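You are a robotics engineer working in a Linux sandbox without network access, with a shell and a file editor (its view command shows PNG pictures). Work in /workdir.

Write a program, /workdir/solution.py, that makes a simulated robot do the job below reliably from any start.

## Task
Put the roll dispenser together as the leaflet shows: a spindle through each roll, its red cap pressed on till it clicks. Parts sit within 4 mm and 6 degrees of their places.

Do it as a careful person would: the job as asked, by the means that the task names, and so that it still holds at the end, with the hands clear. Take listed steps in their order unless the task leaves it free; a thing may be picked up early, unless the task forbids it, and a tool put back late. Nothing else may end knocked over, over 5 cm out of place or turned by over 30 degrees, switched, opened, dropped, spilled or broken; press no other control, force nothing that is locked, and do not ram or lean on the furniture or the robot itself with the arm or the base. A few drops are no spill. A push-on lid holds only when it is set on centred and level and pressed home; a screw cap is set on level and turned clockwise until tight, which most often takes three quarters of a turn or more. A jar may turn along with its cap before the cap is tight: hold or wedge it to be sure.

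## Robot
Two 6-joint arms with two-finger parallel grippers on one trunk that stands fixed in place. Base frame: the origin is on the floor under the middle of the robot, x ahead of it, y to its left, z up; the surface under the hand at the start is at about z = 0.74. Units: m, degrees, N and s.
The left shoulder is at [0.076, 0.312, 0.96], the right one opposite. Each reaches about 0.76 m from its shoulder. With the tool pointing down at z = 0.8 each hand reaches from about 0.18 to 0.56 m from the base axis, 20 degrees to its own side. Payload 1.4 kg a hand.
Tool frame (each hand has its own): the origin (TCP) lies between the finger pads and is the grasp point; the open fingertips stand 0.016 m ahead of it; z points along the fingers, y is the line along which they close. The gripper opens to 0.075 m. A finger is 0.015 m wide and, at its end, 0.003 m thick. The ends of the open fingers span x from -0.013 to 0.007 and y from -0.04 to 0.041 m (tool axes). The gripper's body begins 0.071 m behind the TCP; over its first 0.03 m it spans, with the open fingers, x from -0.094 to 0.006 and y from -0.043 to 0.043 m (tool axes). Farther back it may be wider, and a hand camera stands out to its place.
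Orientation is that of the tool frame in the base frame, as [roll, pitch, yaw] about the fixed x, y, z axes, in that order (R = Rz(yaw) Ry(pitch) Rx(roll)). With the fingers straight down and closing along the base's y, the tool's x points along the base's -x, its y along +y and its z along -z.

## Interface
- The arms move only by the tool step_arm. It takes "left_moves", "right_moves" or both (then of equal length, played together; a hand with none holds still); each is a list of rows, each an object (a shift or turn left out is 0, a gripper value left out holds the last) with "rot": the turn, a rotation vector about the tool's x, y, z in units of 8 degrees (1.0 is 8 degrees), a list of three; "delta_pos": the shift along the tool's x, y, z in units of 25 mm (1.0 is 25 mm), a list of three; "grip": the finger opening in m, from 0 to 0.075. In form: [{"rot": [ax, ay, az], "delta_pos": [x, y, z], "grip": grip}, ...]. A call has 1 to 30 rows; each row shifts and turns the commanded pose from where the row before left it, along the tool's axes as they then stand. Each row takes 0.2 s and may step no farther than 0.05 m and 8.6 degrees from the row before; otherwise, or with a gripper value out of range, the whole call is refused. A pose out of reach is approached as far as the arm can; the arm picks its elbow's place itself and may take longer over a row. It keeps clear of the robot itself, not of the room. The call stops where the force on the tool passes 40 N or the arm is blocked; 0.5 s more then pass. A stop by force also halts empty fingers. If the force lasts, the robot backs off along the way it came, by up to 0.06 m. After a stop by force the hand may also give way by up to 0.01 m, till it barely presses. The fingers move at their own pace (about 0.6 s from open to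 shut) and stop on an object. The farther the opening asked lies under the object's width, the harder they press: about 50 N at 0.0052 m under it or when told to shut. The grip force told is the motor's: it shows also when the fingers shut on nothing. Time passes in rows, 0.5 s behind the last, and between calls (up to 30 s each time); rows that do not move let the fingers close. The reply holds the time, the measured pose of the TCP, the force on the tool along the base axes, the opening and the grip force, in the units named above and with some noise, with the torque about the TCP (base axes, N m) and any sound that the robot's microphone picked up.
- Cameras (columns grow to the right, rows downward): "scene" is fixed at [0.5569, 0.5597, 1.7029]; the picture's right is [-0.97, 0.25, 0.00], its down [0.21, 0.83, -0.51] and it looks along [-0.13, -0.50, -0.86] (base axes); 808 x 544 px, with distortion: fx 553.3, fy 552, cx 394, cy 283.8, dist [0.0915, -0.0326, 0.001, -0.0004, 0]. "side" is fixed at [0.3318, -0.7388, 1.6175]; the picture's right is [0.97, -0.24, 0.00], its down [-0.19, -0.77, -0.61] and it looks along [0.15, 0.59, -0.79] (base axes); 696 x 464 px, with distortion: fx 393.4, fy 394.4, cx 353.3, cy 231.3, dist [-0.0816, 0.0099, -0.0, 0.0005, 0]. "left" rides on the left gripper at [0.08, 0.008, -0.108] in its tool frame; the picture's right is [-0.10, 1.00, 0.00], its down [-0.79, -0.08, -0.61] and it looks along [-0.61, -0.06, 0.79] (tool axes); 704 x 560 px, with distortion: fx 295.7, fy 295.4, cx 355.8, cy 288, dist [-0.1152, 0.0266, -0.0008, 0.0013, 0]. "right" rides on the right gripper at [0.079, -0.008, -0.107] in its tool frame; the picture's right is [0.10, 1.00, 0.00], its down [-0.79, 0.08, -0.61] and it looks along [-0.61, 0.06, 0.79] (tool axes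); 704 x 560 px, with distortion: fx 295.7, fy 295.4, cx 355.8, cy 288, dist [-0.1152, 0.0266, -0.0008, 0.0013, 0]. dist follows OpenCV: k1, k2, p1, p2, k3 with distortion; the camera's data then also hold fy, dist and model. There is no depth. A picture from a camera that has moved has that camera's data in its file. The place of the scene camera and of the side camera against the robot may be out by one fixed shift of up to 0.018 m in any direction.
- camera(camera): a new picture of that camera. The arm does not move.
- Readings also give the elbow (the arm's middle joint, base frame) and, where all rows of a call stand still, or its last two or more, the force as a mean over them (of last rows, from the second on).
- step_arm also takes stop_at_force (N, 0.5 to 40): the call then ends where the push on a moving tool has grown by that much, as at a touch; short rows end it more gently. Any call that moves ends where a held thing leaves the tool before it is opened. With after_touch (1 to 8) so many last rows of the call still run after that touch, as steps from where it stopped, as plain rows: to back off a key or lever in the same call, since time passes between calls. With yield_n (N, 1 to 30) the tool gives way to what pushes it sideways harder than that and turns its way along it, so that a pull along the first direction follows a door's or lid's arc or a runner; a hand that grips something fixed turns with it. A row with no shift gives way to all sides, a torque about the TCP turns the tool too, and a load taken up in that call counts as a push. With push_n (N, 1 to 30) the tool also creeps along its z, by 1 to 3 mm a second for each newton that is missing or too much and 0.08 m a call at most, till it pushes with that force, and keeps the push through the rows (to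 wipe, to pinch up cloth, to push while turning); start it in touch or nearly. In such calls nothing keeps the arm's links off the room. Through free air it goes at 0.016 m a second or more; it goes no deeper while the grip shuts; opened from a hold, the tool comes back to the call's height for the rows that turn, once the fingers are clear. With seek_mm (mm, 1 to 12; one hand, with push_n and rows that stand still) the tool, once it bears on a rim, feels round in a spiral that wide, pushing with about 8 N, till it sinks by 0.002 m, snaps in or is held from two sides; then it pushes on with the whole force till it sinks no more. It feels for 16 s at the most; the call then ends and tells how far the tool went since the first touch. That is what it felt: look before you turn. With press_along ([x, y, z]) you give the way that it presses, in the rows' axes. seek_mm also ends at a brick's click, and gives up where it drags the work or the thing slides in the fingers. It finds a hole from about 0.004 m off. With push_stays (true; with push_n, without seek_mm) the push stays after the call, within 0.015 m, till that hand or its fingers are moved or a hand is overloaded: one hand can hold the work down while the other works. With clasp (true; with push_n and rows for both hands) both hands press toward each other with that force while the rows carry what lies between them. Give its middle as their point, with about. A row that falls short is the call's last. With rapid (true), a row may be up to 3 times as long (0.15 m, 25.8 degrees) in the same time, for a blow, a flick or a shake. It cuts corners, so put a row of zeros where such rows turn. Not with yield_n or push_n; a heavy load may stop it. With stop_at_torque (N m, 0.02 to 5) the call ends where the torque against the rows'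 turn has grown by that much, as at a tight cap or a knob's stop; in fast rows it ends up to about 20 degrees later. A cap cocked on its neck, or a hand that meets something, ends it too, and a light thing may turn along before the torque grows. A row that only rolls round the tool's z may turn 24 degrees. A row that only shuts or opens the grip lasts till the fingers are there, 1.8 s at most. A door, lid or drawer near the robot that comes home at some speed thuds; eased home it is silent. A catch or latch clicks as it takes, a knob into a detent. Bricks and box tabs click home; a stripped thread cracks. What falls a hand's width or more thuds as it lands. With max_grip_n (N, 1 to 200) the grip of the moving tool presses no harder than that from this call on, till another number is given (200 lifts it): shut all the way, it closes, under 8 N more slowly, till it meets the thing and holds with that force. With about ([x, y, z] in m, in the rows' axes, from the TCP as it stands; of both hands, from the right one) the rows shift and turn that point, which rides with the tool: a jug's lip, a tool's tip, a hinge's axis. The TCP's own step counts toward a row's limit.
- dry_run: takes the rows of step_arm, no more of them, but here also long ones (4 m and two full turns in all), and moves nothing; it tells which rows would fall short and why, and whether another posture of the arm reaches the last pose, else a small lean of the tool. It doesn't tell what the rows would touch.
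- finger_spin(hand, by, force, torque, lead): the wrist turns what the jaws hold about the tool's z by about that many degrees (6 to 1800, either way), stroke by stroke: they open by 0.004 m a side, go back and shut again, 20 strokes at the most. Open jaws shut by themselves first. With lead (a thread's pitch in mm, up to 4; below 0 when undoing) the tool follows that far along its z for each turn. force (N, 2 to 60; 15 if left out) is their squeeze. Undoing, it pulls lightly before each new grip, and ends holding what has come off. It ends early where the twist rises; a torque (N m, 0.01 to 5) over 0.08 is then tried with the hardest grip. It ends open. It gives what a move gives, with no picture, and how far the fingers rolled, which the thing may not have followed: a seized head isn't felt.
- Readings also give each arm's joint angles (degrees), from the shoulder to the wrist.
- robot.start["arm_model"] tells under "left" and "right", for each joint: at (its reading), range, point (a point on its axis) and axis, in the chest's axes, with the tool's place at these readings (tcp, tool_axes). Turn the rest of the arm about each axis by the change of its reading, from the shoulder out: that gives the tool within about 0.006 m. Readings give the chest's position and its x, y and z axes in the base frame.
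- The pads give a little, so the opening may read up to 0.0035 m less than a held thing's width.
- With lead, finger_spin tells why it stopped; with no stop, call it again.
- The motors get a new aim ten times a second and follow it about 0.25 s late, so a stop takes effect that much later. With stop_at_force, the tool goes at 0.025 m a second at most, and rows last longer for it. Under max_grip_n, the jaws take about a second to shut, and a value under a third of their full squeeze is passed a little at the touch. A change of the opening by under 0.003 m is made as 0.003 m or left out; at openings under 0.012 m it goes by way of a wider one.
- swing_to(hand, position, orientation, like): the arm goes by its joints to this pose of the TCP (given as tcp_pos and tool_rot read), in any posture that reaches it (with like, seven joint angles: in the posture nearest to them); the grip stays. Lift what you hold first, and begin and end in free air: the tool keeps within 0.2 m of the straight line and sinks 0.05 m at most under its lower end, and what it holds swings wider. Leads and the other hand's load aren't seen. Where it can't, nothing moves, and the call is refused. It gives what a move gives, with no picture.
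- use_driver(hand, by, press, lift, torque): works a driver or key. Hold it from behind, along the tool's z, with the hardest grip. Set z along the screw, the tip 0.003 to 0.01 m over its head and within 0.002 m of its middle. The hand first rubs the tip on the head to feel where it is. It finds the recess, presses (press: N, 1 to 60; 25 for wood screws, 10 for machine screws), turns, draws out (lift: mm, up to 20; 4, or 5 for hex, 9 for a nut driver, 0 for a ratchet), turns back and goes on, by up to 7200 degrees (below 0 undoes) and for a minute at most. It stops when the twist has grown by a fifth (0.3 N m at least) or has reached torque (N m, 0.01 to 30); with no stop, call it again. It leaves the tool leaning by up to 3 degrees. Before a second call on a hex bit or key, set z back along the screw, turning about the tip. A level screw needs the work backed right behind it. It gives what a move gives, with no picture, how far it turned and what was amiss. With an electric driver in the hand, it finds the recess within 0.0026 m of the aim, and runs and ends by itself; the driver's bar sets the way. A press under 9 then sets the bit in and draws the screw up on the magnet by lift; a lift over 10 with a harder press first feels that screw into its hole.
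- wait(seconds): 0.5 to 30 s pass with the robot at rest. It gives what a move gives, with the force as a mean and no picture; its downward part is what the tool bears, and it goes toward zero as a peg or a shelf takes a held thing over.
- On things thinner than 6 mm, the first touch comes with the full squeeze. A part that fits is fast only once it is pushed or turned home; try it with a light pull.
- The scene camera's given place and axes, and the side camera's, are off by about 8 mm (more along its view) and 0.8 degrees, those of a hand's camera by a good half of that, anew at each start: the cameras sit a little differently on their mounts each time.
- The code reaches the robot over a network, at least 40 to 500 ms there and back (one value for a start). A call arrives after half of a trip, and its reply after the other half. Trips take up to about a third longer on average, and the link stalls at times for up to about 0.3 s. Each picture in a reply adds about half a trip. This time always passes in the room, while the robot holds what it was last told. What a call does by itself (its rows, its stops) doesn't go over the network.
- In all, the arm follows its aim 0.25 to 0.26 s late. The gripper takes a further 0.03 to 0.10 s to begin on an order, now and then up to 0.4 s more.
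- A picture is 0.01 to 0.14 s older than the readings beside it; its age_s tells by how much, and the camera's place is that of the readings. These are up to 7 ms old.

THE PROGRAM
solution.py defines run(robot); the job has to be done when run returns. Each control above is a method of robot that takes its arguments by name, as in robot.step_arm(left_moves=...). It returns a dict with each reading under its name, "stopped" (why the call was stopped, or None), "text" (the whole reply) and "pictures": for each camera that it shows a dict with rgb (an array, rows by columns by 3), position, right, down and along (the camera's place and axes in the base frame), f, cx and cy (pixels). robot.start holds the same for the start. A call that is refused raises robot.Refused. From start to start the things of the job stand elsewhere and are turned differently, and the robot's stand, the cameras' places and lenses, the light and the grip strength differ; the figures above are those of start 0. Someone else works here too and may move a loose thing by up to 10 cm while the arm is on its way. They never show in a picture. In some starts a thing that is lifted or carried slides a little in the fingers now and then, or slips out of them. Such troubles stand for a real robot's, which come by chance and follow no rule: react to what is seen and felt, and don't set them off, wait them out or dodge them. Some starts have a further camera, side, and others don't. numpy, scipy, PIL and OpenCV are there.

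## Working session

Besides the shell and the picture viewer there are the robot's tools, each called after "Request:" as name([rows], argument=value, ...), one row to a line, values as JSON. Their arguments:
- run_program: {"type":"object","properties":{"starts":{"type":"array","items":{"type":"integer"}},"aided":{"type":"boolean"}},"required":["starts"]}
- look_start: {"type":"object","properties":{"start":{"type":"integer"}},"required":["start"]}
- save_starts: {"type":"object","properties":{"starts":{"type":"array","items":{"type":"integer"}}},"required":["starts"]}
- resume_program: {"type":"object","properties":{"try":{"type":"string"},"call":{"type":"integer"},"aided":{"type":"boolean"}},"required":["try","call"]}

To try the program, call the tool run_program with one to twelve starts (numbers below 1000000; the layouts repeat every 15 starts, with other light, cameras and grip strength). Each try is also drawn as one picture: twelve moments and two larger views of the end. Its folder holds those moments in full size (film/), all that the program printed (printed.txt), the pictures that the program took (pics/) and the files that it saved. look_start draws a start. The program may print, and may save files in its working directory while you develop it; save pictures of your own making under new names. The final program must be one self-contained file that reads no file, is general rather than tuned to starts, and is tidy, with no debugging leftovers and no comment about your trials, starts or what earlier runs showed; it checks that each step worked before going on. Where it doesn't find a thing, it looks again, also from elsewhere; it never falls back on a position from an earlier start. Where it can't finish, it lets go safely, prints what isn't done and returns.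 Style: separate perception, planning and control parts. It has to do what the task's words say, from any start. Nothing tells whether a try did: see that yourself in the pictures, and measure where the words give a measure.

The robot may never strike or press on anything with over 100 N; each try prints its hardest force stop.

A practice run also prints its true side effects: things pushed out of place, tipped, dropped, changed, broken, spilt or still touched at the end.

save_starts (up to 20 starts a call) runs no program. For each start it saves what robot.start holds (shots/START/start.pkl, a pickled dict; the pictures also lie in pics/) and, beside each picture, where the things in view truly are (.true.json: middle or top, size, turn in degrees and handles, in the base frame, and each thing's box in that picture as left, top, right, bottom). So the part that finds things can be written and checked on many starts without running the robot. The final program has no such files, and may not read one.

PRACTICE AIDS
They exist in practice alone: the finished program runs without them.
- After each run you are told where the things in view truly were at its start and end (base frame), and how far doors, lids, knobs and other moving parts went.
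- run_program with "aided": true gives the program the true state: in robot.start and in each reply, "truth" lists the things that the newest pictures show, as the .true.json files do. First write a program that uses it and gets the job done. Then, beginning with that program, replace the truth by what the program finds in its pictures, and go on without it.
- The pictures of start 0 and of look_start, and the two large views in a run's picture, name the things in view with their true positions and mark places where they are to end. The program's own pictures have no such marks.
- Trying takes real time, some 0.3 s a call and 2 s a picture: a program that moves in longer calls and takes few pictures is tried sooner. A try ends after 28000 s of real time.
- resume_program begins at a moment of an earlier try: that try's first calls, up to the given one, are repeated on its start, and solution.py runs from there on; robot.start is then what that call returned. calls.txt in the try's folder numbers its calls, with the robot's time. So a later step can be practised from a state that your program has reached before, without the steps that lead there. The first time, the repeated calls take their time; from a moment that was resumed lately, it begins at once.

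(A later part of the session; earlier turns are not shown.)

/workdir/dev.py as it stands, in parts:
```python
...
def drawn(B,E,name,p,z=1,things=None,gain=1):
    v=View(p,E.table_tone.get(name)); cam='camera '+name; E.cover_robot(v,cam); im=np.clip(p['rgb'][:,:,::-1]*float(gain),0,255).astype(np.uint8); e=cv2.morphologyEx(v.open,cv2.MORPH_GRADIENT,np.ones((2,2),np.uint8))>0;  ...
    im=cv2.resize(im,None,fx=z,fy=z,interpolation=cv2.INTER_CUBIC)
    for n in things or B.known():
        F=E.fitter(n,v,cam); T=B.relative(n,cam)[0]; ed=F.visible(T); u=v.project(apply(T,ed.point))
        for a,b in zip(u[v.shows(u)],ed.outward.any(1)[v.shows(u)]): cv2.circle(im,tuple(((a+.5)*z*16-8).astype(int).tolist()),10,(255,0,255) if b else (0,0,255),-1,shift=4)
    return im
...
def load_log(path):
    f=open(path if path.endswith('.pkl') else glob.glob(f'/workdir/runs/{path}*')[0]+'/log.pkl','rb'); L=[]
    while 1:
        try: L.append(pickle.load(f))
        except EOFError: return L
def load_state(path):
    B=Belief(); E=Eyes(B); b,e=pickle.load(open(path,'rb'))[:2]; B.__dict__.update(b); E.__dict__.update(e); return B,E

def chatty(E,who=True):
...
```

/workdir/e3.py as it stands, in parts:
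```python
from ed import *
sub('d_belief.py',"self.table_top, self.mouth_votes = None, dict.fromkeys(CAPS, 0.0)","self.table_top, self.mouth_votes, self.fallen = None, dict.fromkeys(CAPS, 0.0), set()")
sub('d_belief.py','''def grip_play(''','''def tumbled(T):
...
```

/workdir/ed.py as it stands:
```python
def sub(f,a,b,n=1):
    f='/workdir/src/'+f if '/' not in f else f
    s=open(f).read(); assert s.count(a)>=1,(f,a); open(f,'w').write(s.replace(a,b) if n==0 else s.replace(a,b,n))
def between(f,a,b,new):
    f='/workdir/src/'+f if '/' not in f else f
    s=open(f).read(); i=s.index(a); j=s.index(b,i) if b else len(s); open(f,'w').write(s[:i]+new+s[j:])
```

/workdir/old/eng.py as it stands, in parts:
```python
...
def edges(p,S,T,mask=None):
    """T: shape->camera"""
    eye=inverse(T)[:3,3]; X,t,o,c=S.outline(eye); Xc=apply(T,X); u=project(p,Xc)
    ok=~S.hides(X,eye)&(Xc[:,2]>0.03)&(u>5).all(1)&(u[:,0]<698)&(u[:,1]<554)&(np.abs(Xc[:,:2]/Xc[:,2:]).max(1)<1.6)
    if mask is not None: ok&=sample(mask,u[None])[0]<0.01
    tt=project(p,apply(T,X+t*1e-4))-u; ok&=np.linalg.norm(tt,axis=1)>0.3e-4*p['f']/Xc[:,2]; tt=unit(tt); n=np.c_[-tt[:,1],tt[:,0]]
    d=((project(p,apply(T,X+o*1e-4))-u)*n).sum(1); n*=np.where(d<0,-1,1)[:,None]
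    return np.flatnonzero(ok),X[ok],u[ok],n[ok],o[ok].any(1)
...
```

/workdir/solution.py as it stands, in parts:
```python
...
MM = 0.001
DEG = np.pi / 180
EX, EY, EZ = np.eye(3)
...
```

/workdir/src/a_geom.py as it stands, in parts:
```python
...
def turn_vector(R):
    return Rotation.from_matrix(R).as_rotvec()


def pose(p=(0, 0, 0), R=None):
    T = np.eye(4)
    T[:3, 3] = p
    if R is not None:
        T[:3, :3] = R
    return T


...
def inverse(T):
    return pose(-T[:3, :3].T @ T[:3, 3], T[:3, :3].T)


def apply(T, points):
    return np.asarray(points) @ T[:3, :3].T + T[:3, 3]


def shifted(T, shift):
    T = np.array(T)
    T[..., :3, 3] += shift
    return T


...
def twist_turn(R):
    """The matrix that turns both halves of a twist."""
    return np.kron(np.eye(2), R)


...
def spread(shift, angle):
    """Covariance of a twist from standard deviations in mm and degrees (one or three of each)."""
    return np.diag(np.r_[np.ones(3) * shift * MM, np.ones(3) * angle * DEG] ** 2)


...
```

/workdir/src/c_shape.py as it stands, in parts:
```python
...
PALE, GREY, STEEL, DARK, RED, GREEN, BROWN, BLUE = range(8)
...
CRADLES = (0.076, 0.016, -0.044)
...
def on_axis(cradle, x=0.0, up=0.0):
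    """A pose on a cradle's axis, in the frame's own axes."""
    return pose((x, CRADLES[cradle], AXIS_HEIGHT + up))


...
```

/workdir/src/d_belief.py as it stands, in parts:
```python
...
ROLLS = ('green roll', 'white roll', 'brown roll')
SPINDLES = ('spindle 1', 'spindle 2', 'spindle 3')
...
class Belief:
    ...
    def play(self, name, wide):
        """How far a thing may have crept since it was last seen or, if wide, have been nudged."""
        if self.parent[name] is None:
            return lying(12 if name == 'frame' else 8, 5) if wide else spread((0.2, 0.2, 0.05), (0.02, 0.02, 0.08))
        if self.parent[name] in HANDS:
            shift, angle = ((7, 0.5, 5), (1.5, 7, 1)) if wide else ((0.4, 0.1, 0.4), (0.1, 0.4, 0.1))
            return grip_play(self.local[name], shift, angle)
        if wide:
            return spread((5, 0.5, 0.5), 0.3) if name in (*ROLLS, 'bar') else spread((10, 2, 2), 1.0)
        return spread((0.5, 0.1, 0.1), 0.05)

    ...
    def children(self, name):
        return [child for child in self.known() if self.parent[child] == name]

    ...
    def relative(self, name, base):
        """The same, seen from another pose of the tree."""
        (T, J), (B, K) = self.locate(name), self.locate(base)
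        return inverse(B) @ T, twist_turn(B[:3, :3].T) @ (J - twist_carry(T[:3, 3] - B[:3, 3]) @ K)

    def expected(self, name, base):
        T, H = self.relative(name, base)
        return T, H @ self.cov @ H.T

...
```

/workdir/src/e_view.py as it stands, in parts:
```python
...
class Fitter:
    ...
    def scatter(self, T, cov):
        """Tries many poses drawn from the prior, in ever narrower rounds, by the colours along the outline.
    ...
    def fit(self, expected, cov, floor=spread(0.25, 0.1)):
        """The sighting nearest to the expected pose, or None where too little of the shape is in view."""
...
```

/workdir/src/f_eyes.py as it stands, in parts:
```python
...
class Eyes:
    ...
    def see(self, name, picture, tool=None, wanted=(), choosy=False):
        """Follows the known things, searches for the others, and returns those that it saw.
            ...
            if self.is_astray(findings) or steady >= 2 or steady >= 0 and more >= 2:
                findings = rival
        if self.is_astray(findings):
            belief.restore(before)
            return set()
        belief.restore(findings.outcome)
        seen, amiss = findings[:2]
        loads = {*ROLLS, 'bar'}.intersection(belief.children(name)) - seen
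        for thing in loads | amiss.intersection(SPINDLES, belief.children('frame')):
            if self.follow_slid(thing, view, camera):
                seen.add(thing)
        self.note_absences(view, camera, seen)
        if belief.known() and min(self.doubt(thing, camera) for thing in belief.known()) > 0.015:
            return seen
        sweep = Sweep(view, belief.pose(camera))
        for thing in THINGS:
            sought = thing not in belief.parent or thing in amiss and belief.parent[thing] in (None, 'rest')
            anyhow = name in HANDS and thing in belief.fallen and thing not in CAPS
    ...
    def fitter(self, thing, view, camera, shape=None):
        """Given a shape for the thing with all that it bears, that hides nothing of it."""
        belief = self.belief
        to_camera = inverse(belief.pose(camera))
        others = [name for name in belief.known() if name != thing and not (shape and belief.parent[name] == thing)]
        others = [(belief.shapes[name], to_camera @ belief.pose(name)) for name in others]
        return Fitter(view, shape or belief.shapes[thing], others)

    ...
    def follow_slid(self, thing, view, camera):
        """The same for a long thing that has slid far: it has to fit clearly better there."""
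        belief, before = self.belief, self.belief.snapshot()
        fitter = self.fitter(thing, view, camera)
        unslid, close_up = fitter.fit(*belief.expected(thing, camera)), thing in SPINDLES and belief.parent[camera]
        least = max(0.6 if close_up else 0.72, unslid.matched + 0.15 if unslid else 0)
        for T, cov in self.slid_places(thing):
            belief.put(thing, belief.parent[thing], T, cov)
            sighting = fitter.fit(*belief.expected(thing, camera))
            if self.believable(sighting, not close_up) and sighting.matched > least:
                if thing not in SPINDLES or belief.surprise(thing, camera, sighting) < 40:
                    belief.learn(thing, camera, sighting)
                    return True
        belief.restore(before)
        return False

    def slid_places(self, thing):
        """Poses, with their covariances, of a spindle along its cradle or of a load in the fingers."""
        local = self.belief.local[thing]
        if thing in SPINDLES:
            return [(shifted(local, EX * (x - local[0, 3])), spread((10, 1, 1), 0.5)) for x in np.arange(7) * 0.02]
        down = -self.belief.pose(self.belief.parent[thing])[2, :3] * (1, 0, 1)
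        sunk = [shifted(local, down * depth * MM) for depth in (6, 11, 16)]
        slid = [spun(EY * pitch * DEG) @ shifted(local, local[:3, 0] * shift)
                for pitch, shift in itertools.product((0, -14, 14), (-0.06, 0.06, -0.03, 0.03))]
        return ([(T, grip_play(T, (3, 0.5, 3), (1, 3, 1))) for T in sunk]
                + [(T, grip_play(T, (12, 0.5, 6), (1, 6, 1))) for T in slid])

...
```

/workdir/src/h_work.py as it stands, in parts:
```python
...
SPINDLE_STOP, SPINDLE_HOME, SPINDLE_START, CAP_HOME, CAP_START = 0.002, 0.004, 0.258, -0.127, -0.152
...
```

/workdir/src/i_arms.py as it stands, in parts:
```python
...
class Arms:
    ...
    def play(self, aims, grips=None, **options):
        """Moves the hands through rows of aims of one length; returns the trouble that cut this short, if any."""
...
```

```bash
cd /workdir; cat rl.py; grep -E '^  (24[0-9]|25[0-9]|26[0-9]) ' runs/040_start171/trace.txt | cut -c1-190; python3 rl.py 040_start171 259 "spindle 3" | tail -30
```

```text
# replay a look: rl.py run call [who] ; draws before/after
from dev import *
run,call=sys.argv[1],int(sys.argv[2]); who=sys.argv[3].split(',') if len(sys.argv)>3 else True
d=glob.glob(f'runs/{run}*')[0]
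def entry(d,call):
    f=open(d+'/log.pkl','rb')
    for k in range(call+1): e=pickle.load(f)
    return e
name,kw,r=entry(d,call); cam=kw['camera']; p=r['pictures'][cam]
B,E=load_state(f'{d}/pre{call}.pkl'); wanted=pickle.load(open(f'{d}/pre{call}.pkl','rb'))[-1]
wanted=os.environ["W"].split(",") if "W" in os.environ else wanted
chatty(E,who)
t=time.time(); seen=E.see(cam,p,None,wanted); print(seen,'%.1f'%(time.time()-t))
for n in B.children('frame'): print(n,B.local[n][:3,3]/MM)
cv2.imwrite('v/a.png',drawn(B,E,cam,p,z=float(os.environ.get('Z',1.6))))
  240 t354 settle_load>settle>line R n1 at[ 456 -161  825] F[ 2  0 -2] w26.7 lead[0 0 0 0 0 0] push0 on frame [124.4  15.8  78.6] [368.4  15.9  79.6]  
  241 t355 enter>slide>line R n4 at[ 456 -162  793] F[1 1 0] w26.7 lead[ 0  1 -1  0  0  0] push0 on frame [125.6  15.9  46.5] [369.6  15.3  47.5]  
  242 t356 settle_load>settle>line R n1 at[ 457 -162  788] F[-3  0  0] w26.7 lead[ 0  0 -1  0  0  0] push0 on frame [126.1  16.6  42.2] [370.1  16.2  43.2]  
  243 t357 settle_load>settle>line R n1 at[ 457 -161  789] F[ 0 -1 -1] w26.7 lead[ 0  0 -1  0  1  0] push0 on frame [124.6  16.1  43.2] [368.6  16.4  44.2]  
  244 t358 enter>slide>line R n4 at[ 453 -143  788] F[ 2 -1 -1] w26.7 lead[0 0 0 0 1 0] push0 on frame [106.6  15.6  42.1] [350.6  16.5  43.2]  
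  245 t359 enter>slide>line R n2 at[ 452 -141  792] F[ 3  0 -1] w26.7 lead[0 0 0 0 0 0] push0 on frame [104.4  15.6  37.1] [348.2  16.2  45.9]  
  246 t360 enter>slide>line R n2 at[ 449 -132  790] F[ 1  0 -2] w26.7 lead[ 0  0  0  0  0 -1] push0 on frame [94.8 15.1 35.3] [338.7  15.6  44.5]  
  247 t361 enter>slide>line R n3 at[ 445 -116  791] F[ 2  0 -1] w26.7 lead[0 0 0 0 0 0] push0 on frame [78.7 15.5 34.4] [322.5  15.2  45.3]  
  248 t363 <genexpr>>slide>line R n4 at[436 -76 791] F[-2 -1  1] w26.7 lead[0 0 0 0 0 0] push0 on frame [37.7 15.9 35.5] [281.5  15.7  44.8]  
  249 t364 <genexpr>>slide>line R n5 at[422 -18 787] F[-2 -1 -1] w26.7 lead[ 0  0 -1  0  1  0] push0 on frame [-21.8  15.1  34.7] [222.1  14.7  41.6]  
  250 t366 <genexpr>>slide>line R n6 at[407  47 784] F[-3 -3 -1] w26.7 lead[ 0  1 -1 -1  1  0] push0 on frame [-89.5  14.4  40. ] [154.5  14.4  39. ]  
  251 t367 settle_load>settle>line R n1 at[408  50 783] F[-4 -3  0] w26.7 lead[ 0  0  0 -1  1  0] push0 on frame [-92.1  15.3  39.7] [151.9  15.6  38.7]  
  252 t368 push_home>slide>line R n4 at[403  68 783] F[-2 -3 -1] w26.7 lead[ 0  0  0 -1  1 -1] push0 on frame [-110.4   15.    41.4] [133.6  15.4  38.3]  
  253 t369 push_home>slide>line R n2 at[401  79 782] F[-3 -2 -1] w26.7 lead[ 0  0  0 -2  0 -1] push0 on frame [-121.7   14.6   41.9] [122.3  15.8  37.7]  
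  254 t370 push_home>slide>line R n3 at[398  90 783] F[-3 -5  0] w26.7 lead[ 0  1 -1 -1  0 -1] push0 on frame [-133.    14.1   40.1] [110.9  15.2  37.9]  
  255 t371 leave>let_go>grip R n1 at[401  94 784] F[-2 -2  1] w41.8 lead[0 1 0 0 0 0] push0   
  256 t373 let_go>back_off>line R n5 at[409  57 838] F[ 2  2 -1] w41.8 lead[0 0 0 0 0 0] push0   
  260 t383 park>retire>travel L n22 at[268 422 971] F[-2 -2 -1] w74.7 lead[ 0  0  0 -1  0  1] push0   
  261 t384 approach>go>travel R n1 at[411  44 846] F[ 0 -2  0] w45.0 lead[ 0  0  0  0 -1  0] push0   
  263 t386 close_in>descend>line R n3 at[412  58 819] F[-2 -2  0] w45.0 lead[ 0  1 -1  0 -1  0] push0   
  264 t388 close_in>descend>line R n3 at[408  72 793] F[-2 -3  1] w45.0 lead[ 0  1 -1  0 -1  0] push0   
  265 t389 take>close_in>grip R n1 at[408  73 791] F[ 0 -1  0] w0.0 lead[ 0  0 -1  0  0  0] push0   
  266 t390 close_in>let_go>grip R n1 at[409  73 792] F[-2 -2  0] w45.6 lead[0 0 0 0 0 0] push0   
  267 t391 let_go>back_off>line R n5 at[417  41 846] F[ 0  1 -2] w45.6 lead[0 0 0 0 0 1] push0   
  268 t392 attempt>empty_hand>exert L n1 at[268 422 971] F[0 1 0] w74.7 lead[ 0  0  0 -1  0  1] push0   
  269 t393 attempt>empty_hand>exert R n1 at[417  41 847] F[ 1  1 -1] w45.6 lead[0 0 0 0 0 1] push0   
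    spindle 3 right sd3.0 38 m0.47 c1.00 e5 sh0.25 surp 1.3 [368.31 223.14 775.77] -77
    spindle 3 right sd10.8 53 m0.70 c1.00 e21 sh0.43 surp 39.6 [377.23 203.06 780.78] -77
{'green roll', 'spindle 3', 'cap 2', 'frame', 'white roll', 'leaflet', 'spindle 2', 'cap 3', 'spindle 1', 'brown roll'} 0.8
green roll [-0.9  76.64 34.91]
white roll [-0.8  16.74 35.27]
brown roll [ -0.43 -43.75  35.32]
spindle 1 [  5.06 -44.03  36.43]
spindle 2 [ 5.   75.49 35.65]
spindle 3 [17.72 19.68 38.49]/workdir/rl.py:10: DeprecationWarning: Pickle, copy, and deepcopy support will be removed from itertools in Python 3.14.
  B,E=load_state(f'{d}/pre{call}.pkl'); wanted=pickle.load(open(f'{d}/pre{call}.pkl','rb'))[-1]
```

View /workdir/v/a.png

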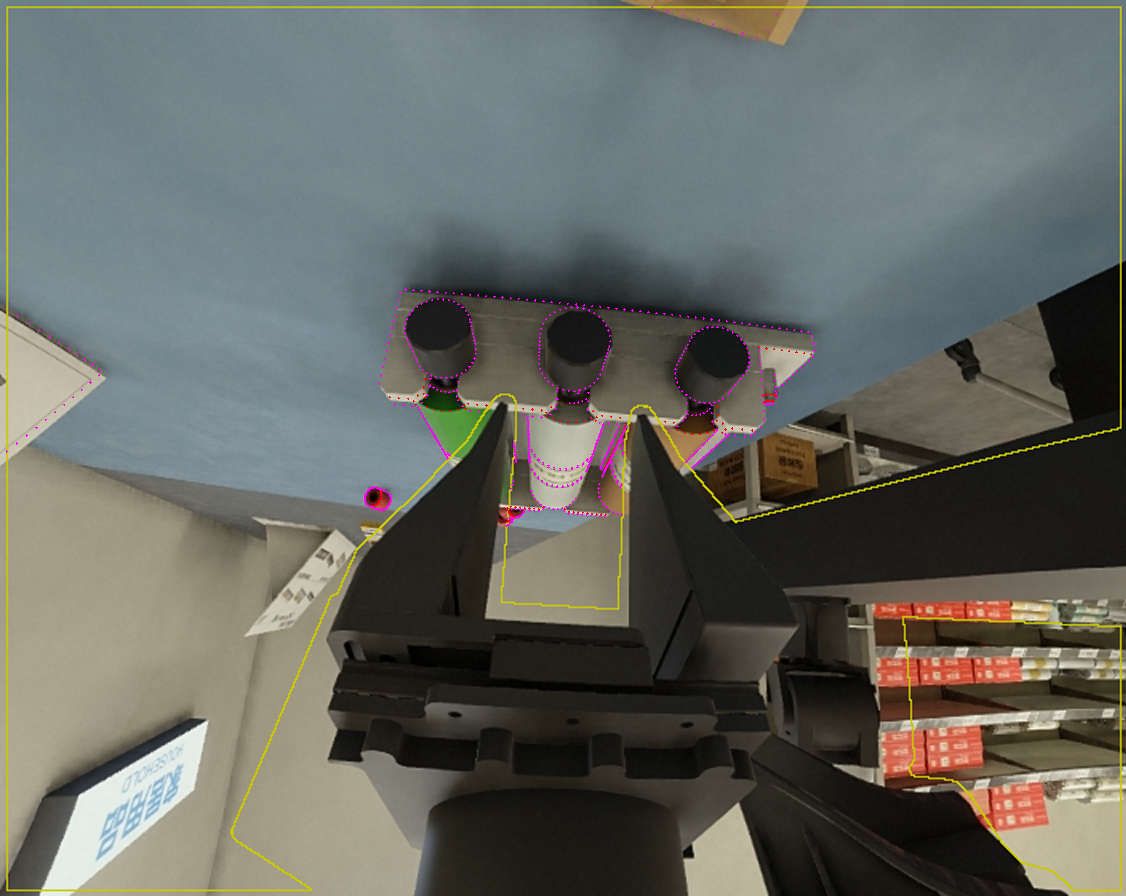

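```bash
cd /workdir; cat > t104.py <<'E'
from dev import *
run,call,who=sys.argv[1],int(sys.argv[2]),sys.argv[3]
d=glob.glob(f'runs/{run}*')[0]
L=load_log(d+'/log.pkl'); name,kw,r=L[call]; cam=kw['camera']; p=r['pictures'][cam]
B,E=load_state(f'{d}/pre{call}.pkl'); print(B.local[who][:3,3]/MM, turn_vector(B.local[who][:3,:3])/DEG)
E.follow_slid=lambda *a: False
chatty(E,[who]); print(E.see(cam,p,None,[who]))
print(B.local[who][:3,3]/MM, turn_vector(B.local[who][:3,:3])/DEG)
for n in B.children('frame'): print(n,B.local[n][:3,3]/MM)
print([ (t['name'],t['centre'],t['yaw']) for t in r['truth'] if t['name'] in ('spindle','dispenser frame')])
im=drawn(B,E,cam,p,z=5,gain=1.8)
x0,y0,x1,y1=map(int,sys.argv[4].split(','))
cv2.imwrite('v/a.png',im[y0*5:y1*5,x0*5:x1*5])
E
python3 t104.py 040_start171 259 "spindle 3" 230,170,510,330 2>&1 | grep -v Deprec; cat src/e_view.py | sed -n 75,211p
```

```text
[ 2.  16.  35.5] [0. 0. 0.]
    spindle 3 right sd3.0 38 m0.47 c1.00 e5 sh0.25 surp 1.3 [368.31 223.14 775.77] -77
    spindle 3 right sd10.8 53 m0.70 c1.00 e21 sh0.43 surp 39.6 [377.23 203.06 780.78] -77
{'spindle 2', 'spindle 1', 'brown roll', 'green roll', 'cap 3', 'cap 2', 'spindle 3', 'leaflet', 'white roll', 'frame'}
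[17.72 19.68 38.49] [ 0.   -1.58 -0.49]
green roll [-0.9  76.64 34.91]
white roll [-0.8  16.74 35.27]
brown roll [ -0.43 -43.75  35.32]
spindle 1 [  5.06 -44.03  36.43]
spindle 2 [ 5.   75.49 35.65]
spindle 3 [17.72 19.68 38.49]
[('dispenser frame', [0.33, 0.218, 0.769], -76.0), ('spindle', [0.289, 0.204, 0.776], 14.0), ('spindle', [0.405, 0.232, 0.776], 13.0), ('spindle', [0.347, 0.218, 0.776], 14.0)]

    def redness(self, pixels):
        return self.red[self.index(pixels)] + 1

    def sample(self, pixels):
        pixels = pixels.astype(np.float32)
        return cv2.remap(self.contrast, pixels, None, cv2.INTER_LINEAR, borderMode=cv2.BORDER_REPLICATE)


class Fitter:
    """Finds the pose, in the camera's frame, that lays a shape's edges on those of a picture."""

    def __init__(self, view, shape, others=()):
        self.view, self.shape, self.others = view, shape, others
        self.random, self.whole = np.random.default_rng(0), 1

    def in_plain_view(self, points):
        plain = self.view.shows(self.view.project(points))
        for shape, other in self.others:
            back = inverse(other)
            plain &= ~shape.hides(apply(back, points), back[:3, 3], 2 * MM)
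        return plain

    def shows_knobs(self, T, gleaming=False):
        """Whether the shape's second patch, on the spindles' knobs, is dark or, where they may gleam, a dim grey."""
        pixels = self.view.project(apply(T, self.shape.patches[1][0]))
        dark, steel, pale = (self.view.suits(pixels, colour) for colour in (DARK, STEEL, PALE))
        return (np.maximum(dark, gleaming * (steel - pale)) * self.view.shows(pixels)).mean() > 0.4

    def visible(self, T):
        """The edges that neither point at the camera nor lie behind other things."""
        eye = inverse(T)[:3, 3]
        edges = self.shape.outline(eye)
        keep = norm(np.cross(edges.tangent, unit(edges.point - eye)), axis=1) > 0.3
        self.whole = keep.sum()
        for shape, other in self.others:
            back = inverse(other)
            keep[keep] = ~shape.hides(apply(back @ T, edges.point[keep]), back[:3, 3], 0.0)
        return subset(edges, keep & (apply(T, edges.point)[:, 2] > 0.03))

    def laid(self, edges, T):
        """Pixels, outward normals, the pixels' change with a twist, and pixels to a metre."""
        points = apply(T, edges.point)
        pixels = self.view.project(points)
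        lens = (self.view.project(points[:, None] + 1e-5 * np.eye(3)) - pixels[:, None]).transpose(0, 2, 1) / 1e-5
        along = unit(np.einsum('nij,nj->ni', lens, edges.tangent @ T[:3, :3].T))
        normals = along[:, ::-1] * (-1, 1)
        facing = np.einsum('ni,nij,nj->n', normals, lens, edges.outward @ T[:3, :3].T)
        J = np.concatenate([lens, np.cross((points - T[:3, 3])[:, None], lens)], 2)
        return pixels, normals * np.where(facing < 0, -1, 1)[:, None], J, self.view.focus[0] / points[:, 2]

    def scatter(self, T, cov):
        """Tries many poses drawn from the prior, in ever narrower rounds, by the colours along the outline.

        Points that alone pin down some way of moving, as at the end of a long thing, weigh the more.
        """
        view, edges = self.view, self.visible(T)
        edges = subset(edges, (np.abs(view.project(apply(T, edges.point)) - view.centre) < view.size * 0.6).all(1))
        rim = edges.outward.any(1)
        edges = subset(edges, np.argsort(self.random.random(len(rim)) * np.where(rim, 1, 3))[:180])
        if len(edges.point) < 8:
            return T
        rim = edges.outward.any(1)
        values, vectors = np.linalg.eigh(cov)
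        root = vectors * np.sqrt(np.maximum(values, 0))
        centre, width = np.zeros(6), 1.3
        for _ in range(6):
            pixels, normals, J, scale = self.laid(edges, nudged(T, root @ centre))
            across = np.einsum('ni,nik->nk', normals, J @ root)
            blur = width * np.percentile(norm(across, axis=1), 80)
            if blur < 0.9:
                break
            weight = (across @ np.linalg.inv(across.T @ across + 30 * np.eye(6)) * across).sum(1)
            weight = 0.6 * weight / weight.sum() + 0.4 / len(weight)
            draws = self.random.normal(size=(1500 if blur > 6 else 500, 6)) * width
            tried = pixels + (draws @ (J @ root).reshape(-1, 6).T).reshape(len(draws), -1, 2)
            step = normals * np.clip(np.minimum(blur / 2, 4 * MM * scale), 2, 8)[:, None]
            gain = rim * (view.suits(tried - step, edges.colour) - view.suits(tried + step, edges.colour))
            if blur < 8:
                jump = np.abs(view.sample(tried + 1.2 * normals) - view.sample(tried - 1.2 * normals)).sum(2)
                gain = gain + 0.6 * jump / (jump + 15)
            score = (gain * view.shows(tried)) @ weight - 0.002 * ((centre + draws) ** 2).sum(1)
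            best = np.argsort(-score)[:8]
            best = best[norm((tried[best] - tried[best[0]]).mean(1), axis=1) < blur / 2]
            centre, width = centre + draws[best].mean(0), width * 0.42
        return nudged(T, root @ centre)

    def find_edges(self, edges, pixels, normals, reach):
        """How far along each normal the likeliest edge lies, and how clear it is."""
        offsets = np.arange(-reach - 1, reach + 1.01, 0.5)
        line = pixels[:, None] + normals[:, None] * offsets[:, None]
        aside = (normals[:, ::-1] * (1, -1))[:, None]
        profile = sum(self.view.sample(line + k * aside) for k in (-1, 0, 1)) / 3
        slope = norm(profile[:, 2:] - profile[:, :-2], axis=2)
        middle, line, offsets = slope[:, 1:-1], line[:, 2:-2], offsets[2:-2]
        colour, step = edges.colour[:, None], 2 * normals[:, None]
        sides = self.view.suits(line - step, colour) - self.view.suits(line + step, colour)
        score = middle / (middle + 4) * (1 + 0.7 * sides * edges.outward.any(1)[:, None])
        peaks = (middle >= slope[:, 2:]) & (middle > slope[:, :-2]) & (middle > 1.8)
        score *= np.exp(-(offsets / reach) ** 2) * peaks
        rows, best = np.arange(len(pixels)), score.argmax(1)
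        a, b, c = (slope[rows, best + k] for k in range(3))
        fraction = 0.25 * (a - c) / np.minimum(a - 2 * b + c, -1e-6)
        return offsets[best] + fraction, (score.max(1) > 0) * np.minimum(b / 6, 1)

    def fit(self, expected, cov, floor=spread(0.25, 0.1)):
        """The sighting nearest to the expected pose, or None where too little of the shape is in view."""
        cov = cov + spread(0.3, 0.15)
        T, stiffness = self.scatter(expected, cov), np.linalg.inv(cov)
        for turn_number, reach in enumerate((4, 3, 2, 2)):
            if turn_number % 2 == 0:
                edges = self.visible(T)
                edges = subset(edges, self.view.shows(self.view.project(apply(T, edges.point))))
                if len(edges.point) < 10:
                    return None
            pixels, normals, J, scale = self.laid(edges, T)
            J = np.einsum('ni,nik->nk', normals, J)
            offsets, clear = self.find_edges(edges, pixels, normals, reach)
            noise = 0.5 * np.sqrt(max(1.0, clear.sum() / 50))
            step, strayed = np.zeros(6), twist_between(expected, T)
            for _ in range(5):
                weight = clear / (1 + ((offsets - J @ step) / (0.35 * reach)) ** 2) ** 2 / noise ** 2
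                step = np.linalg.solve(J.T * weight @ J + stiffness, J.T * weight @ offsets - stiffness @ strayed)
            T = nudged(T, step)
        misses, rim = offsets - J @ step, edges.outward.any(1)
        swell = rim * np.hypot(0.3, 0.25 * MM * scale)
        packed = np.linalg.qr(np.c_[J, swell, misses] * np.sqrt(weight)[:, None], mode='r')[:6]
        A, bias, rest = packed[:, :6], packed[:, 6], packed[:, 7]
        whiten = np.linalg.inv(np.linalg.cholesky(np.eye(6) + np.outer(bias, bias) + A @ floor @ A.T))
        hits = (clear > 0) & (np.abs(misses) < 1.1)
        inside = self.view.suits(pixels - 2.5 * normals, edges.colour)[rim]
        ends = hits[rim & (np.abs(J[:, :3] @ T[:3, 0]) > 0.35 * scale)]
        return Sighting(T, whiten @ A, whiten @ rest, len(hits), hits.mean(), inside.mean() if rim.any() else 0.0,
                        (clear * hits).sum() - 0.6 * (~hits).sum(), len(hits) / self.whole,
                        ends.mean() if len(ends) >= 8 else 1.0)
```

View /workdir/v/a.png

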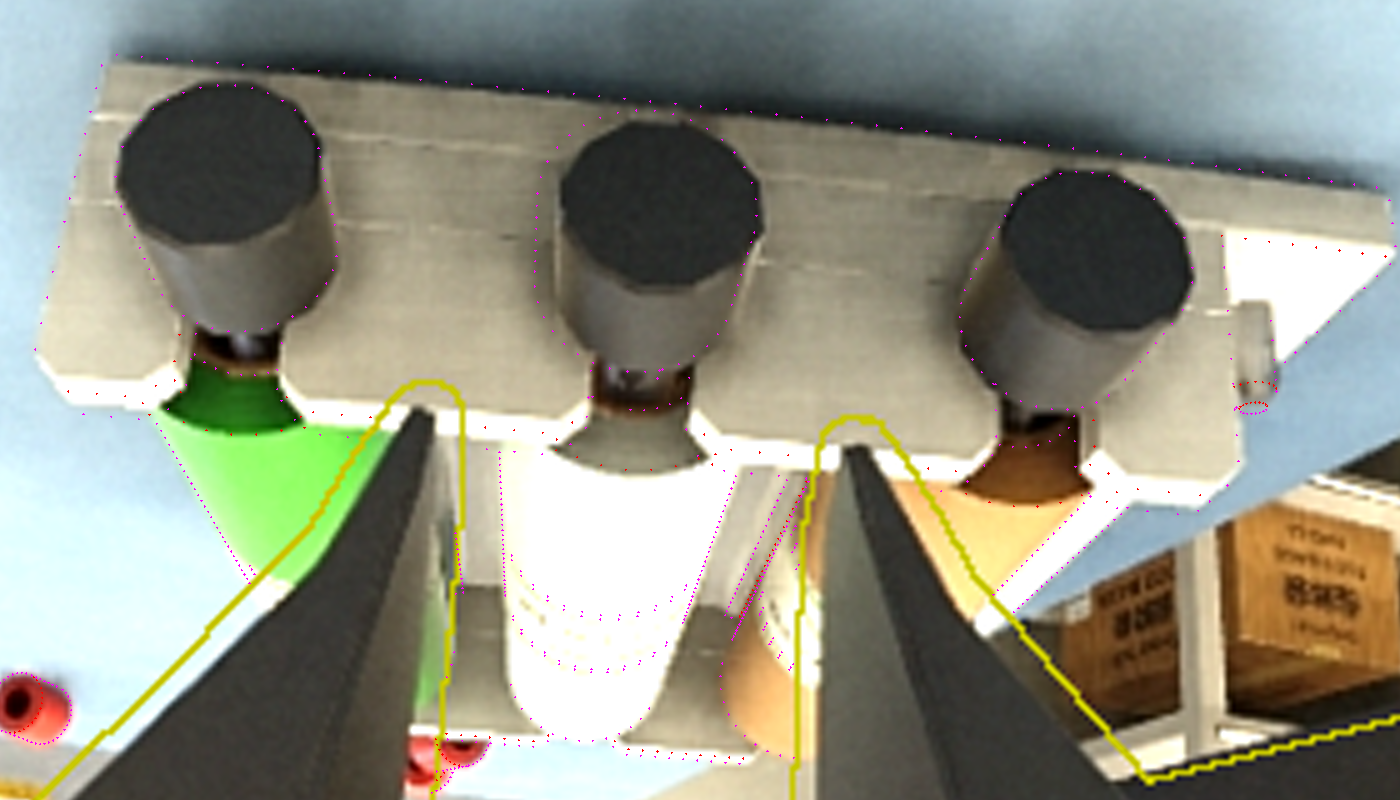

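```bash
cd /workdir; cat > t105.py <<'E'
from dev import *
run,call,who=sys.argv[1],int(sys.argv[2]),sys.argv[3]
d=glob.glob(f'runs/{run}*')[0]
L=load_log(d+'/log.pkl'); name,kw,r=L[call]; cam=kw['camera']; p=r['pictures'][cam]
B,E=load_state(f'{d}/pre{call}.pkl')
old=E.sight
def sight(thing,view,camera,wide):
    if thing==who:
        F=E.fitter(thing,view,camera); T,cov=B.expected(thing,camera)
        axes = twist_turn((inverse(B.pose(camera)) @ B.pose(B.parent[thing]))[:3, :3]); cov=cov+axes@B.play(thing,wide)@axes.T
        back=inverse(B.relative('frame',camera)[0])
        for seed in range(4):
            F.random=np.random.default_rng(seed); S=F.scatter(T,cov+spread(.3,.15)); F.random=np.random.default_rng(seed); s=F.fit(T,cov)
            print(wide,seed,apply(back@S,(0.12,0,0))/MM,apply(back@s.pose,(.12,0,0))/MM,'%d m%.2f c%.2f e%.0f sh%.2f'%s[3:8])
        F.scatter=lambda T,cov:T; s=F.fit(T,cov); print('plain',apply(back@T,(.12,0,0))/MM,apply(back@s.pose,(.12,0,0))/MM,'%d m%.2f c%.2f e%.0f sh%.2f'%s[3:8])
        cv2.imwrite('v/a.png',cv2.resize(np.hstack([(view.colours[c][170:330,230:510]*255).astype(np.uint8) for c in (DARK,STEEL)]),None,fx=2.5,fy=2.5))
    return old(thing,view,camera,wide)
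E.sight=sight
E.see(cam,p,None,[who])
E
python3 t105.py 040_start171 259 "spindle 3" 2>&1 | grep -v Deprec; sed -n 1,74p src/e_view.py
```

```text
False 0 [120.88  17.02  36.52] [120.56  16.73  33.98] 38 m0.47 c1.00 e5 sh0.25
False 1 [120.48  17.12  36.31] [119.8   16.75  34.21] 38 m0.47 c1.00 e5 sh0.25
False 2 [120.91  17.17  36.54] [119.67  16.75  34.24] 38 m0.50 c1.00 e7 sh0.25
False 3 [119.79  17.1   36.  ] [121.18  16.73  34.03] 38 m0.47 c1.00 e5 sh0.25
plain [122.   16.   35.5] [126.87  16.38  35.78] 50 m0.84 c1.00 e35 sh0.33
True 0 [145.55  19.33  45.91] [141.62  18.81  44.26] 53 m0.70 c1.00 e21 sh0.43
Traceback (most recent call last):
  File "/workdir/t105.py", line 19, in <module>
    E.see(cam,p,None,[who])
    ~~~~~^^^^^^^^^^^^^^^^^^
  File "/workdir/src/f_eyes.py", line 148, in see
    findings = self.follow_all(view, camera, wanted)
  File "/workdir/src/f_eyes.py", line 252, in follow_all
    if unmistakable and self.follow(thing, view, camera, may_have_moved):
                        ~~~~~~~~~~~^^^^^^^^^^^^^^^^^^^^^^^^^^^^^^^^^^^^^
  File "/workdir/src/f_eyes.py", line 299, in follow
    sighting = self.sight(thing, view, camera, may_have_moved)
  File "/workdir/t105.py", line 14, in sight
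    print(wide,seed,apply(back@S,(0.12,0,0))/MM,apply(back@s.pose,(.12,0,0))/MM,'%d m%.2f c%.2f e%.0f sh%.2f'%s[3:8])
                                                           ^^^^^^
AttributeError: 'NoneType' object has no attribute 'pose'
# ======================================================================================
# Perception: fitting a shape to a picture
# ======================================================================================
# A fitted pose with its weights and what is left of its error; how many edge points were sought, the parts of them
# that matched and that have the right colour, the evidence in all, the part of the shape in view, and the match at
# the edges that run across its length.
Sighting = namedtuple('Sighting', 'pose weights rest count matched coloured evidence share ends')


class View:
    """One picture: its lens, maps of how well each pixel suits each colour, and where the robot hides it."""

    def __init__(self, picture, table_tone=None):
        self.focus = np.array([picture['f'], picture.get('fy', picture['f'])])
        self.centre = np.array([picture['cx'], picture['cy']])
        self.distortion = np.r_[picture.get('dist', []), np.zeros(5)][:5]
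        rgb = cv2.GaussianBlur(picture['rgb'].astype(np.float32), (0, 0), 0.7)
        self.size = np.array(rgb.shape[1::-1])
        self.red = rgb[..., 0]
        self.contrast = rgb - 0.6 * rgb.mean(2, keepdims=True)
        red, green, blue = np.log(cv2.GaussianBlur(rgb, (0, 0), 0.7) + 4).transpose(2, 0, 1)
        tones = np.dstack([red - blue, red + blue - 2 * green, (red + green + blue) / 3])
        self.table_tone = self.find_table(tones, table_tone)
        warm, pink, light = (tones - self.table_tone.astype(np.float32)).transpose(2, 0, 1)
        plain = ramp(warm, 0.05, 0.16) * ramp(warm, 0.75, 0.5) * ramp(np.abs(pink), 0.45, 0.25)
        self.colours = np.array([
            plain * ramp(light, -0.3, 0.1),
            plain * ramp(light, -0.9, -0.5),
            plain,
            ramp(light, -0.35, -0.7) * ramp(np.abs(pink), 0.5, 0.3) * ramp(warm, 0.9, 0.6) * ramp(warm, 0, 0.1),
            ramp(pink, 0.25, 0.55) * ramp(warm, 0.4, 0.7),
            ramp(pink, -0.5, -0.9) * ramp(warm + pink, 0.1, -0.3),
            ramp(warm, 0.5, 0.75) * ramp(pink, 0.35, 0.15) * ramp(warm + pink, 0.2, 0.45),
            ramp(warm, 0.16, 0.08) * ramp(np.abs(pink), 0.16, 0.08) * ramp(light, -0.8, -0.5)])
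        self.open = np.pad(np.ones(self.size[::-1] - 8, np.uint8), 4)

    @staticmethod
    def find_table(tones, guess):
        """The table is the bluest large surface."""
        tones = tones[::4, ::4].reshape(-1, 3)
        tones = tones[tones[:, 2] > 3.7]
        tone = np.median(tones[tones[:, 0] <= np.percentile(tones[:, 0], 12)], 0) if guess is None else guess
        for _ in range(3):
            near = norm(tones[:, :2] - tone[:2], axis=1) < 0.07
            if near.mean() > 0.04:
                tone = np.median(tones[near], 0)
        return tone

    def project(self, points):
        """Pixels of points in the camera's frame; far outside the picture for what the lens can't see."""
        flat = points[..., :2] / np.maximum(points[..., 2:], 1e-3)
        x, y = flat[..., :1], flat[..., 1:]
        k1, k2, p1, p2, k3 = self.distortion
        r2 = np.minimum(x * x + y * y, 3.0)
        bent = flat * (1 + r2 * (k1 + r2 * (k2 + r2 * k3)) + 2 * (p1 * y + p2 * x)) + r2 * (p2, p1)
        return bent * self.focus + self.centre

    def cover(self, points, margin=3):
        """Marks the convex hull of the points as hidden."""
        points = points[points[:, 2] > 0.02]
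        if len(points) > 2:
            hull = cv2.convexHull(np.clip(self.project(points), -3000, 3000).astype(np.int32))
            cv2.fillConvexPoly(self.open, hull, 0)
            cv2.polylines(self.open, [hull], True, 0, 2 * margin + 1)

    def index(self, pixels):
        pixels = np.clip(pixels + 0.5, 0, self.size - 1).astype(np.int32)
        return pixels[..., 1], pixels[..., 0]

    def shows(self, pixels):
        return self.open[self.index(pixels)] > 0

    def suits(self, pixels, colour):
        return self.colours[(colour, *self.index(pixels))]
```

View /workdir/v/a.png

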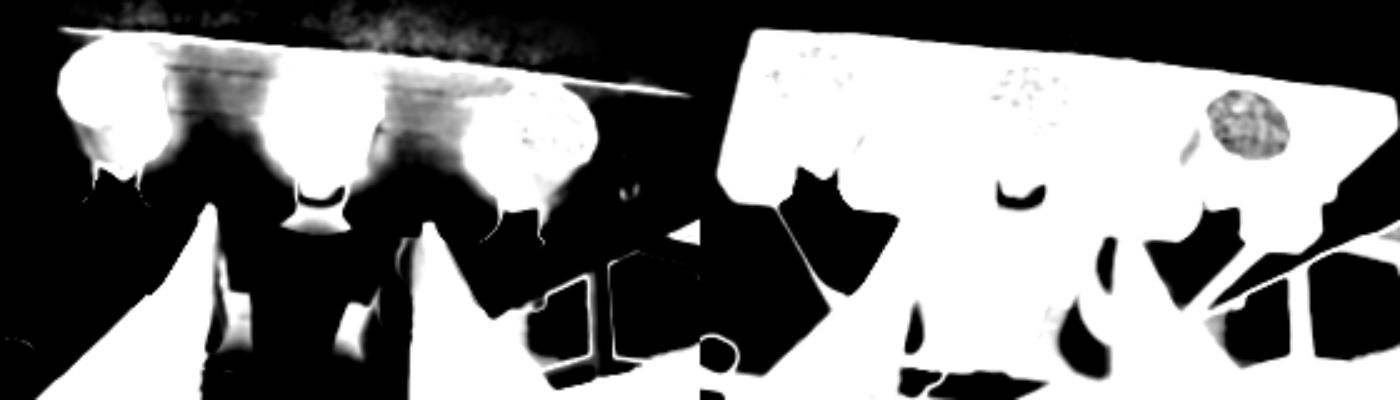

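```bash
cd /workdir; python3 - <<'E'
from ed import *
sub('e_view.py','''        """The sighting nearest to the expected pose, or None where too little of the shape is in view."""
        cov = cov + spread(0.3, 0.15)
        T, stiffness = self.scatter(expected, cov), np.linalg.inv(cov)
''','''        """The sighting nearest to the expected pose, or None where too little of the shape is in view.

        Shadows can mislead the search by colours, so a well-known pose is also tried as it stands.
        """
        cov = cov + spread(0.3, 0.15)
        sightings = [self.refine(self.scatter(expected, cov), expected, cov, floor)]
        if sightings[0] and sightings[0].matched < 0.75 and np.trace(cov[:3, :3]) < (5 * MM) ** 2:
            sightings.append(self.refine(expected, expected, cov, floor))
        return max(filter(None, sightings), key=lambda sighting: sighting.evidence, default=None)

    def refine(self, T, expected, cov, floor):
        """Draws the shape from a pose onto the nearest edges."""
        stiffness = np.linalg.inv(cov)
''')
sub('d_belief.py','''        if wide:
            return spread((5, 0.5, 0.5), 0.3) if name in (*ROLLS, 'bar') else spread((10, 2, 2), 1.0)
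''','''        if wide and self.parent[name] == 'rest':
            return spread((10, 2, 2), 1.0)
        if wide:
            return spread((5, 0.5, 0.5), 0.3) if name in (*ROLLS, 'bar') else spread((10, 1, 1), 0.5)
''')
sub('f_eyes.py','''        for thing in loads | amiss.intersection(SPINDLES, belief.children('frame')):
''','''        spindles = {thing for thing in belief.children('frame') if thing in SPINDLES
                    and (thing in amiss or thing in seen and belief.local[thing][0, 3] > SPINDLE_HOME + 5 * MM)}
        for thing in loads | spindles:
''')
sub('f_eyes.py','''unslid.matched + 0.15 if unslid else 0)''','''unslid.matched + (0.12 if close_up else 0.15) if unslid else 0)''')
sub('f_eyes.py','''            return [(shifted(local, EX * (x - local[0, 3])), spread((10, 1, 1), 0.5)) for x in np.arange(7) * 0.02]
''','''            cradle = np.abs(np.subtract(CRADLES, local[1, 3])).argmin()
            return ([(on_axis(cradle, SPINDLE_HOME), spread((2.5, 0.7, 0.7), 0.3))]
                    + [(on_axis(cradle, x), spread((10, 1, 1), 0.5)) for x in np.arange(7) * 0.02])
''')
E
grep -n "SPINDLE_HOME\b.*=\|^CRADLES\|def on_axis" -A2 src/*.py | head -20; cat t24.py; for c in 259 262 272 285 299; do python3 rl.py 040_start171 $c "spindle 3" 2>&1 | grep "spindle 3" | grep -v '{'; echo; done
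```

```text
src/c_shape.py:162:CRADLES = (0.076, 0.016, -0.044)
src/c_shape.py-163-AXIS_HEIGHT, WALL, PLATE_TOP, PEG_ROW = 0.0355, 0.113, 0.013, -0.089
src/c_shape.py-164-REST_SLOTS = [pose((0.011, y, 0.021)) for y in (-0.06, 0.0, 0.06)]
--
src/c_shape.py:168:def on_axis(cradle, x=0.0, up=0.0):
src/c_shape.py-169-    """A pose on a cradle's axis, in the frame's own axes."""
src/c_shape.py-170-    return pose((x, CRADLES[cradle], AXIS_HEIGHT + up))
--
src/h_work.py:4:SPINDLE_STOP, SPINDLE_HOME, SPINDLE_START, CAP_HOME, CAP_START = 0.002, 0.004, 0.258, -0.127, -0.152
src/h_work.py-5-BAR_SEAT = pose((0, PEG_ROW, PLATE_TOP + 0.011))
src/h_work.py-6-ABOVE = 0.05
# replays a sample of looks with the present code and compares the seen sets and errors with the trace
from dev import *
import re,resource
tot=0;t0=time.time()
for run in sys.argv[2:]:
    d=glob.glob(f'runs/{run}*')[0]; old={}
    for l in open(d+'/trace.txt'):
        m=re.match(r'(\d+) LOOK \w+ by \w+ [\d.]+s (.*)',l)
        if m: old[int(m[1])]=set(re.findall(r'(\w+):[-\d(]',m[2]))
    f=open(d+'/log.pkl','rb'); k=-1; n=0
    while 1:
        try: name,kw,r=pickle.load(f); k+=1
        except Exception: break
        if k not in old: continue
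        n+=1
        if n%int(sys.argv[1]): continue
        B,E=load_state(f'{d}/pre{k}.pkl'); wanted=pickle.load(open(f'{d}/pre{k}.pkl','rb'))[-1]; before={x:B.pose(x) for x in B.known()}
        t=time.time(); seen=E.see(kw['camera'],r['pictures'][kw['camera']],None,wanted); tot+=1
        sh=lambda n:n.replace('spindle ','s').replace(' roll','').replace('ap ','')
        new={sh(x) for x in seen if x!='leaflet'}; lost=[x for x in before if not B.knows(x)]
        moved=['%s %.0f'%(sh(x),norm(B.pose(x)[:3,3]-T[:3,3])/MM) for x,T in before.items() if B.knows(x) and x!='leaflet' and k>20 and norm(B.pose(x)[:3,3]-T[:3,3])>5*MM]
        if new!=old[k] or lost or moved: print(run,k,kw['camera'],'+',new-old[k] or '','-',old[k]-new or '','lost',lost or '',moved or '','%.1fs'%(time.time()-t))
print(tot,'looks',(time.time()-t0)/tot,'rss MB',resource.getrusage(0).ru_maxrss/1000)
    spindle 3 right sd3.0 50 m0.84 c1.00 e34 sh0.33 surp 3.9 [369.84 217.03 776.71] -77
spindle 3 [ 4.61 16.24 35.24]

    spindle 3 right sd3.6 53 m0.66 c1.00 e19 sh0.33 surp 5.1 [376.04 208.41 779.33] -78
    spindle 3 right sd3.0 52 m0.65 c1.00 e19 sh0.32 surp 4.8 [377.81 208.06 779.26] -78
    spindle 3 right sd2.8 50 m0.88 c1.00 e38 sh0.29 surp 4.1 [372.53 216.71 776.45] -77
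spindle 3 [ 6.08 16.22 35.35]

    spindle 3 side sd4.2 71 m0.79 c0.46 e42 sh0.32 surp 12.7 [382.11 193.23 784.87] -77
    spindle 3 side sd2.7 71 m0.79 c0.45 e42 sh0.32 surp 2.2 [382.24 192.8  785.05] -77
    spindle 3 side sd3.0 71 m0.94 c0.91 e64 sh0.32 surp 1.2 [370.37 220.01 776.03] -77
    spindle 3 side sd10.2 71 m0.96 c0.91 e66 sh0.32 surp 1.2 [370.37 220.04 776.02] -77
    spindle 3 side sd10.2 71 m0.94 c0.91 e64 sh0.32 surp 3.5 [370.35 219.9  776.14] -77
    spindle 3 side sd10.2 71 m0.96 c0.91 e66 sh0.32 surp 13.9 [370.3  219.75 776.26] -77
    spindle 3 side sd10.2 71 m0.96 c0.91 e66 sh0.32 surp 32.2 [370.31 219.65 776.39] -77
    spindle 3 side sd10.2 87 m0.44 c0.25 e4 sh0.39 surp 5.3 [382.63 167.   776.06] -77
    spindle 3 side sd10.2 129 m0.29 c0.18 e-21 sh0.59 surp 4.6 [396.39 107.57 775.94] -77
    spindle 3 side sd10.2 151 m0.34 c0.17 e-12 sh0.68 surp 11.8 [403.86  76.58 776.  ] -77
spindle 3 [32.7  20.83 44.22]

    spindle 3 right sd2.4 58 m0.67 c0.88 e18 sh0.39 surp 7.2 [381.84 193.75 785.28] -78
    spindle 3 right sd2.2 60 m0.67 c0.89 e19 sh0.39 surp 2.4 [381.73 193.58 785.6 ] -78
    spindle 3 right sd2.8 49 m0.88 c0.97 e36 sh0.24 surp 3.7 [371.17 217.03 776.56] -77
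spindle 3 [ 5.77 16.2  35.42]

    spindle 3 right sd2.2 62 m0.68 c0.84 e20 sh0.41 surp 1.1 [382.36 192.   785.74] -78
    spindle 3 right sd2.0 62 m0.69 c0.84 e22 sh0.41 surp 0.5 [382.35 191.9  785.81] -78
    spindle 3 right sd2.8 49 m0.90 c0.98 e38 sh0.23 surp 3.1 [371.2  216.95 776.81] -77
spindle 3 [ 5.66 16.18 35.41]
```

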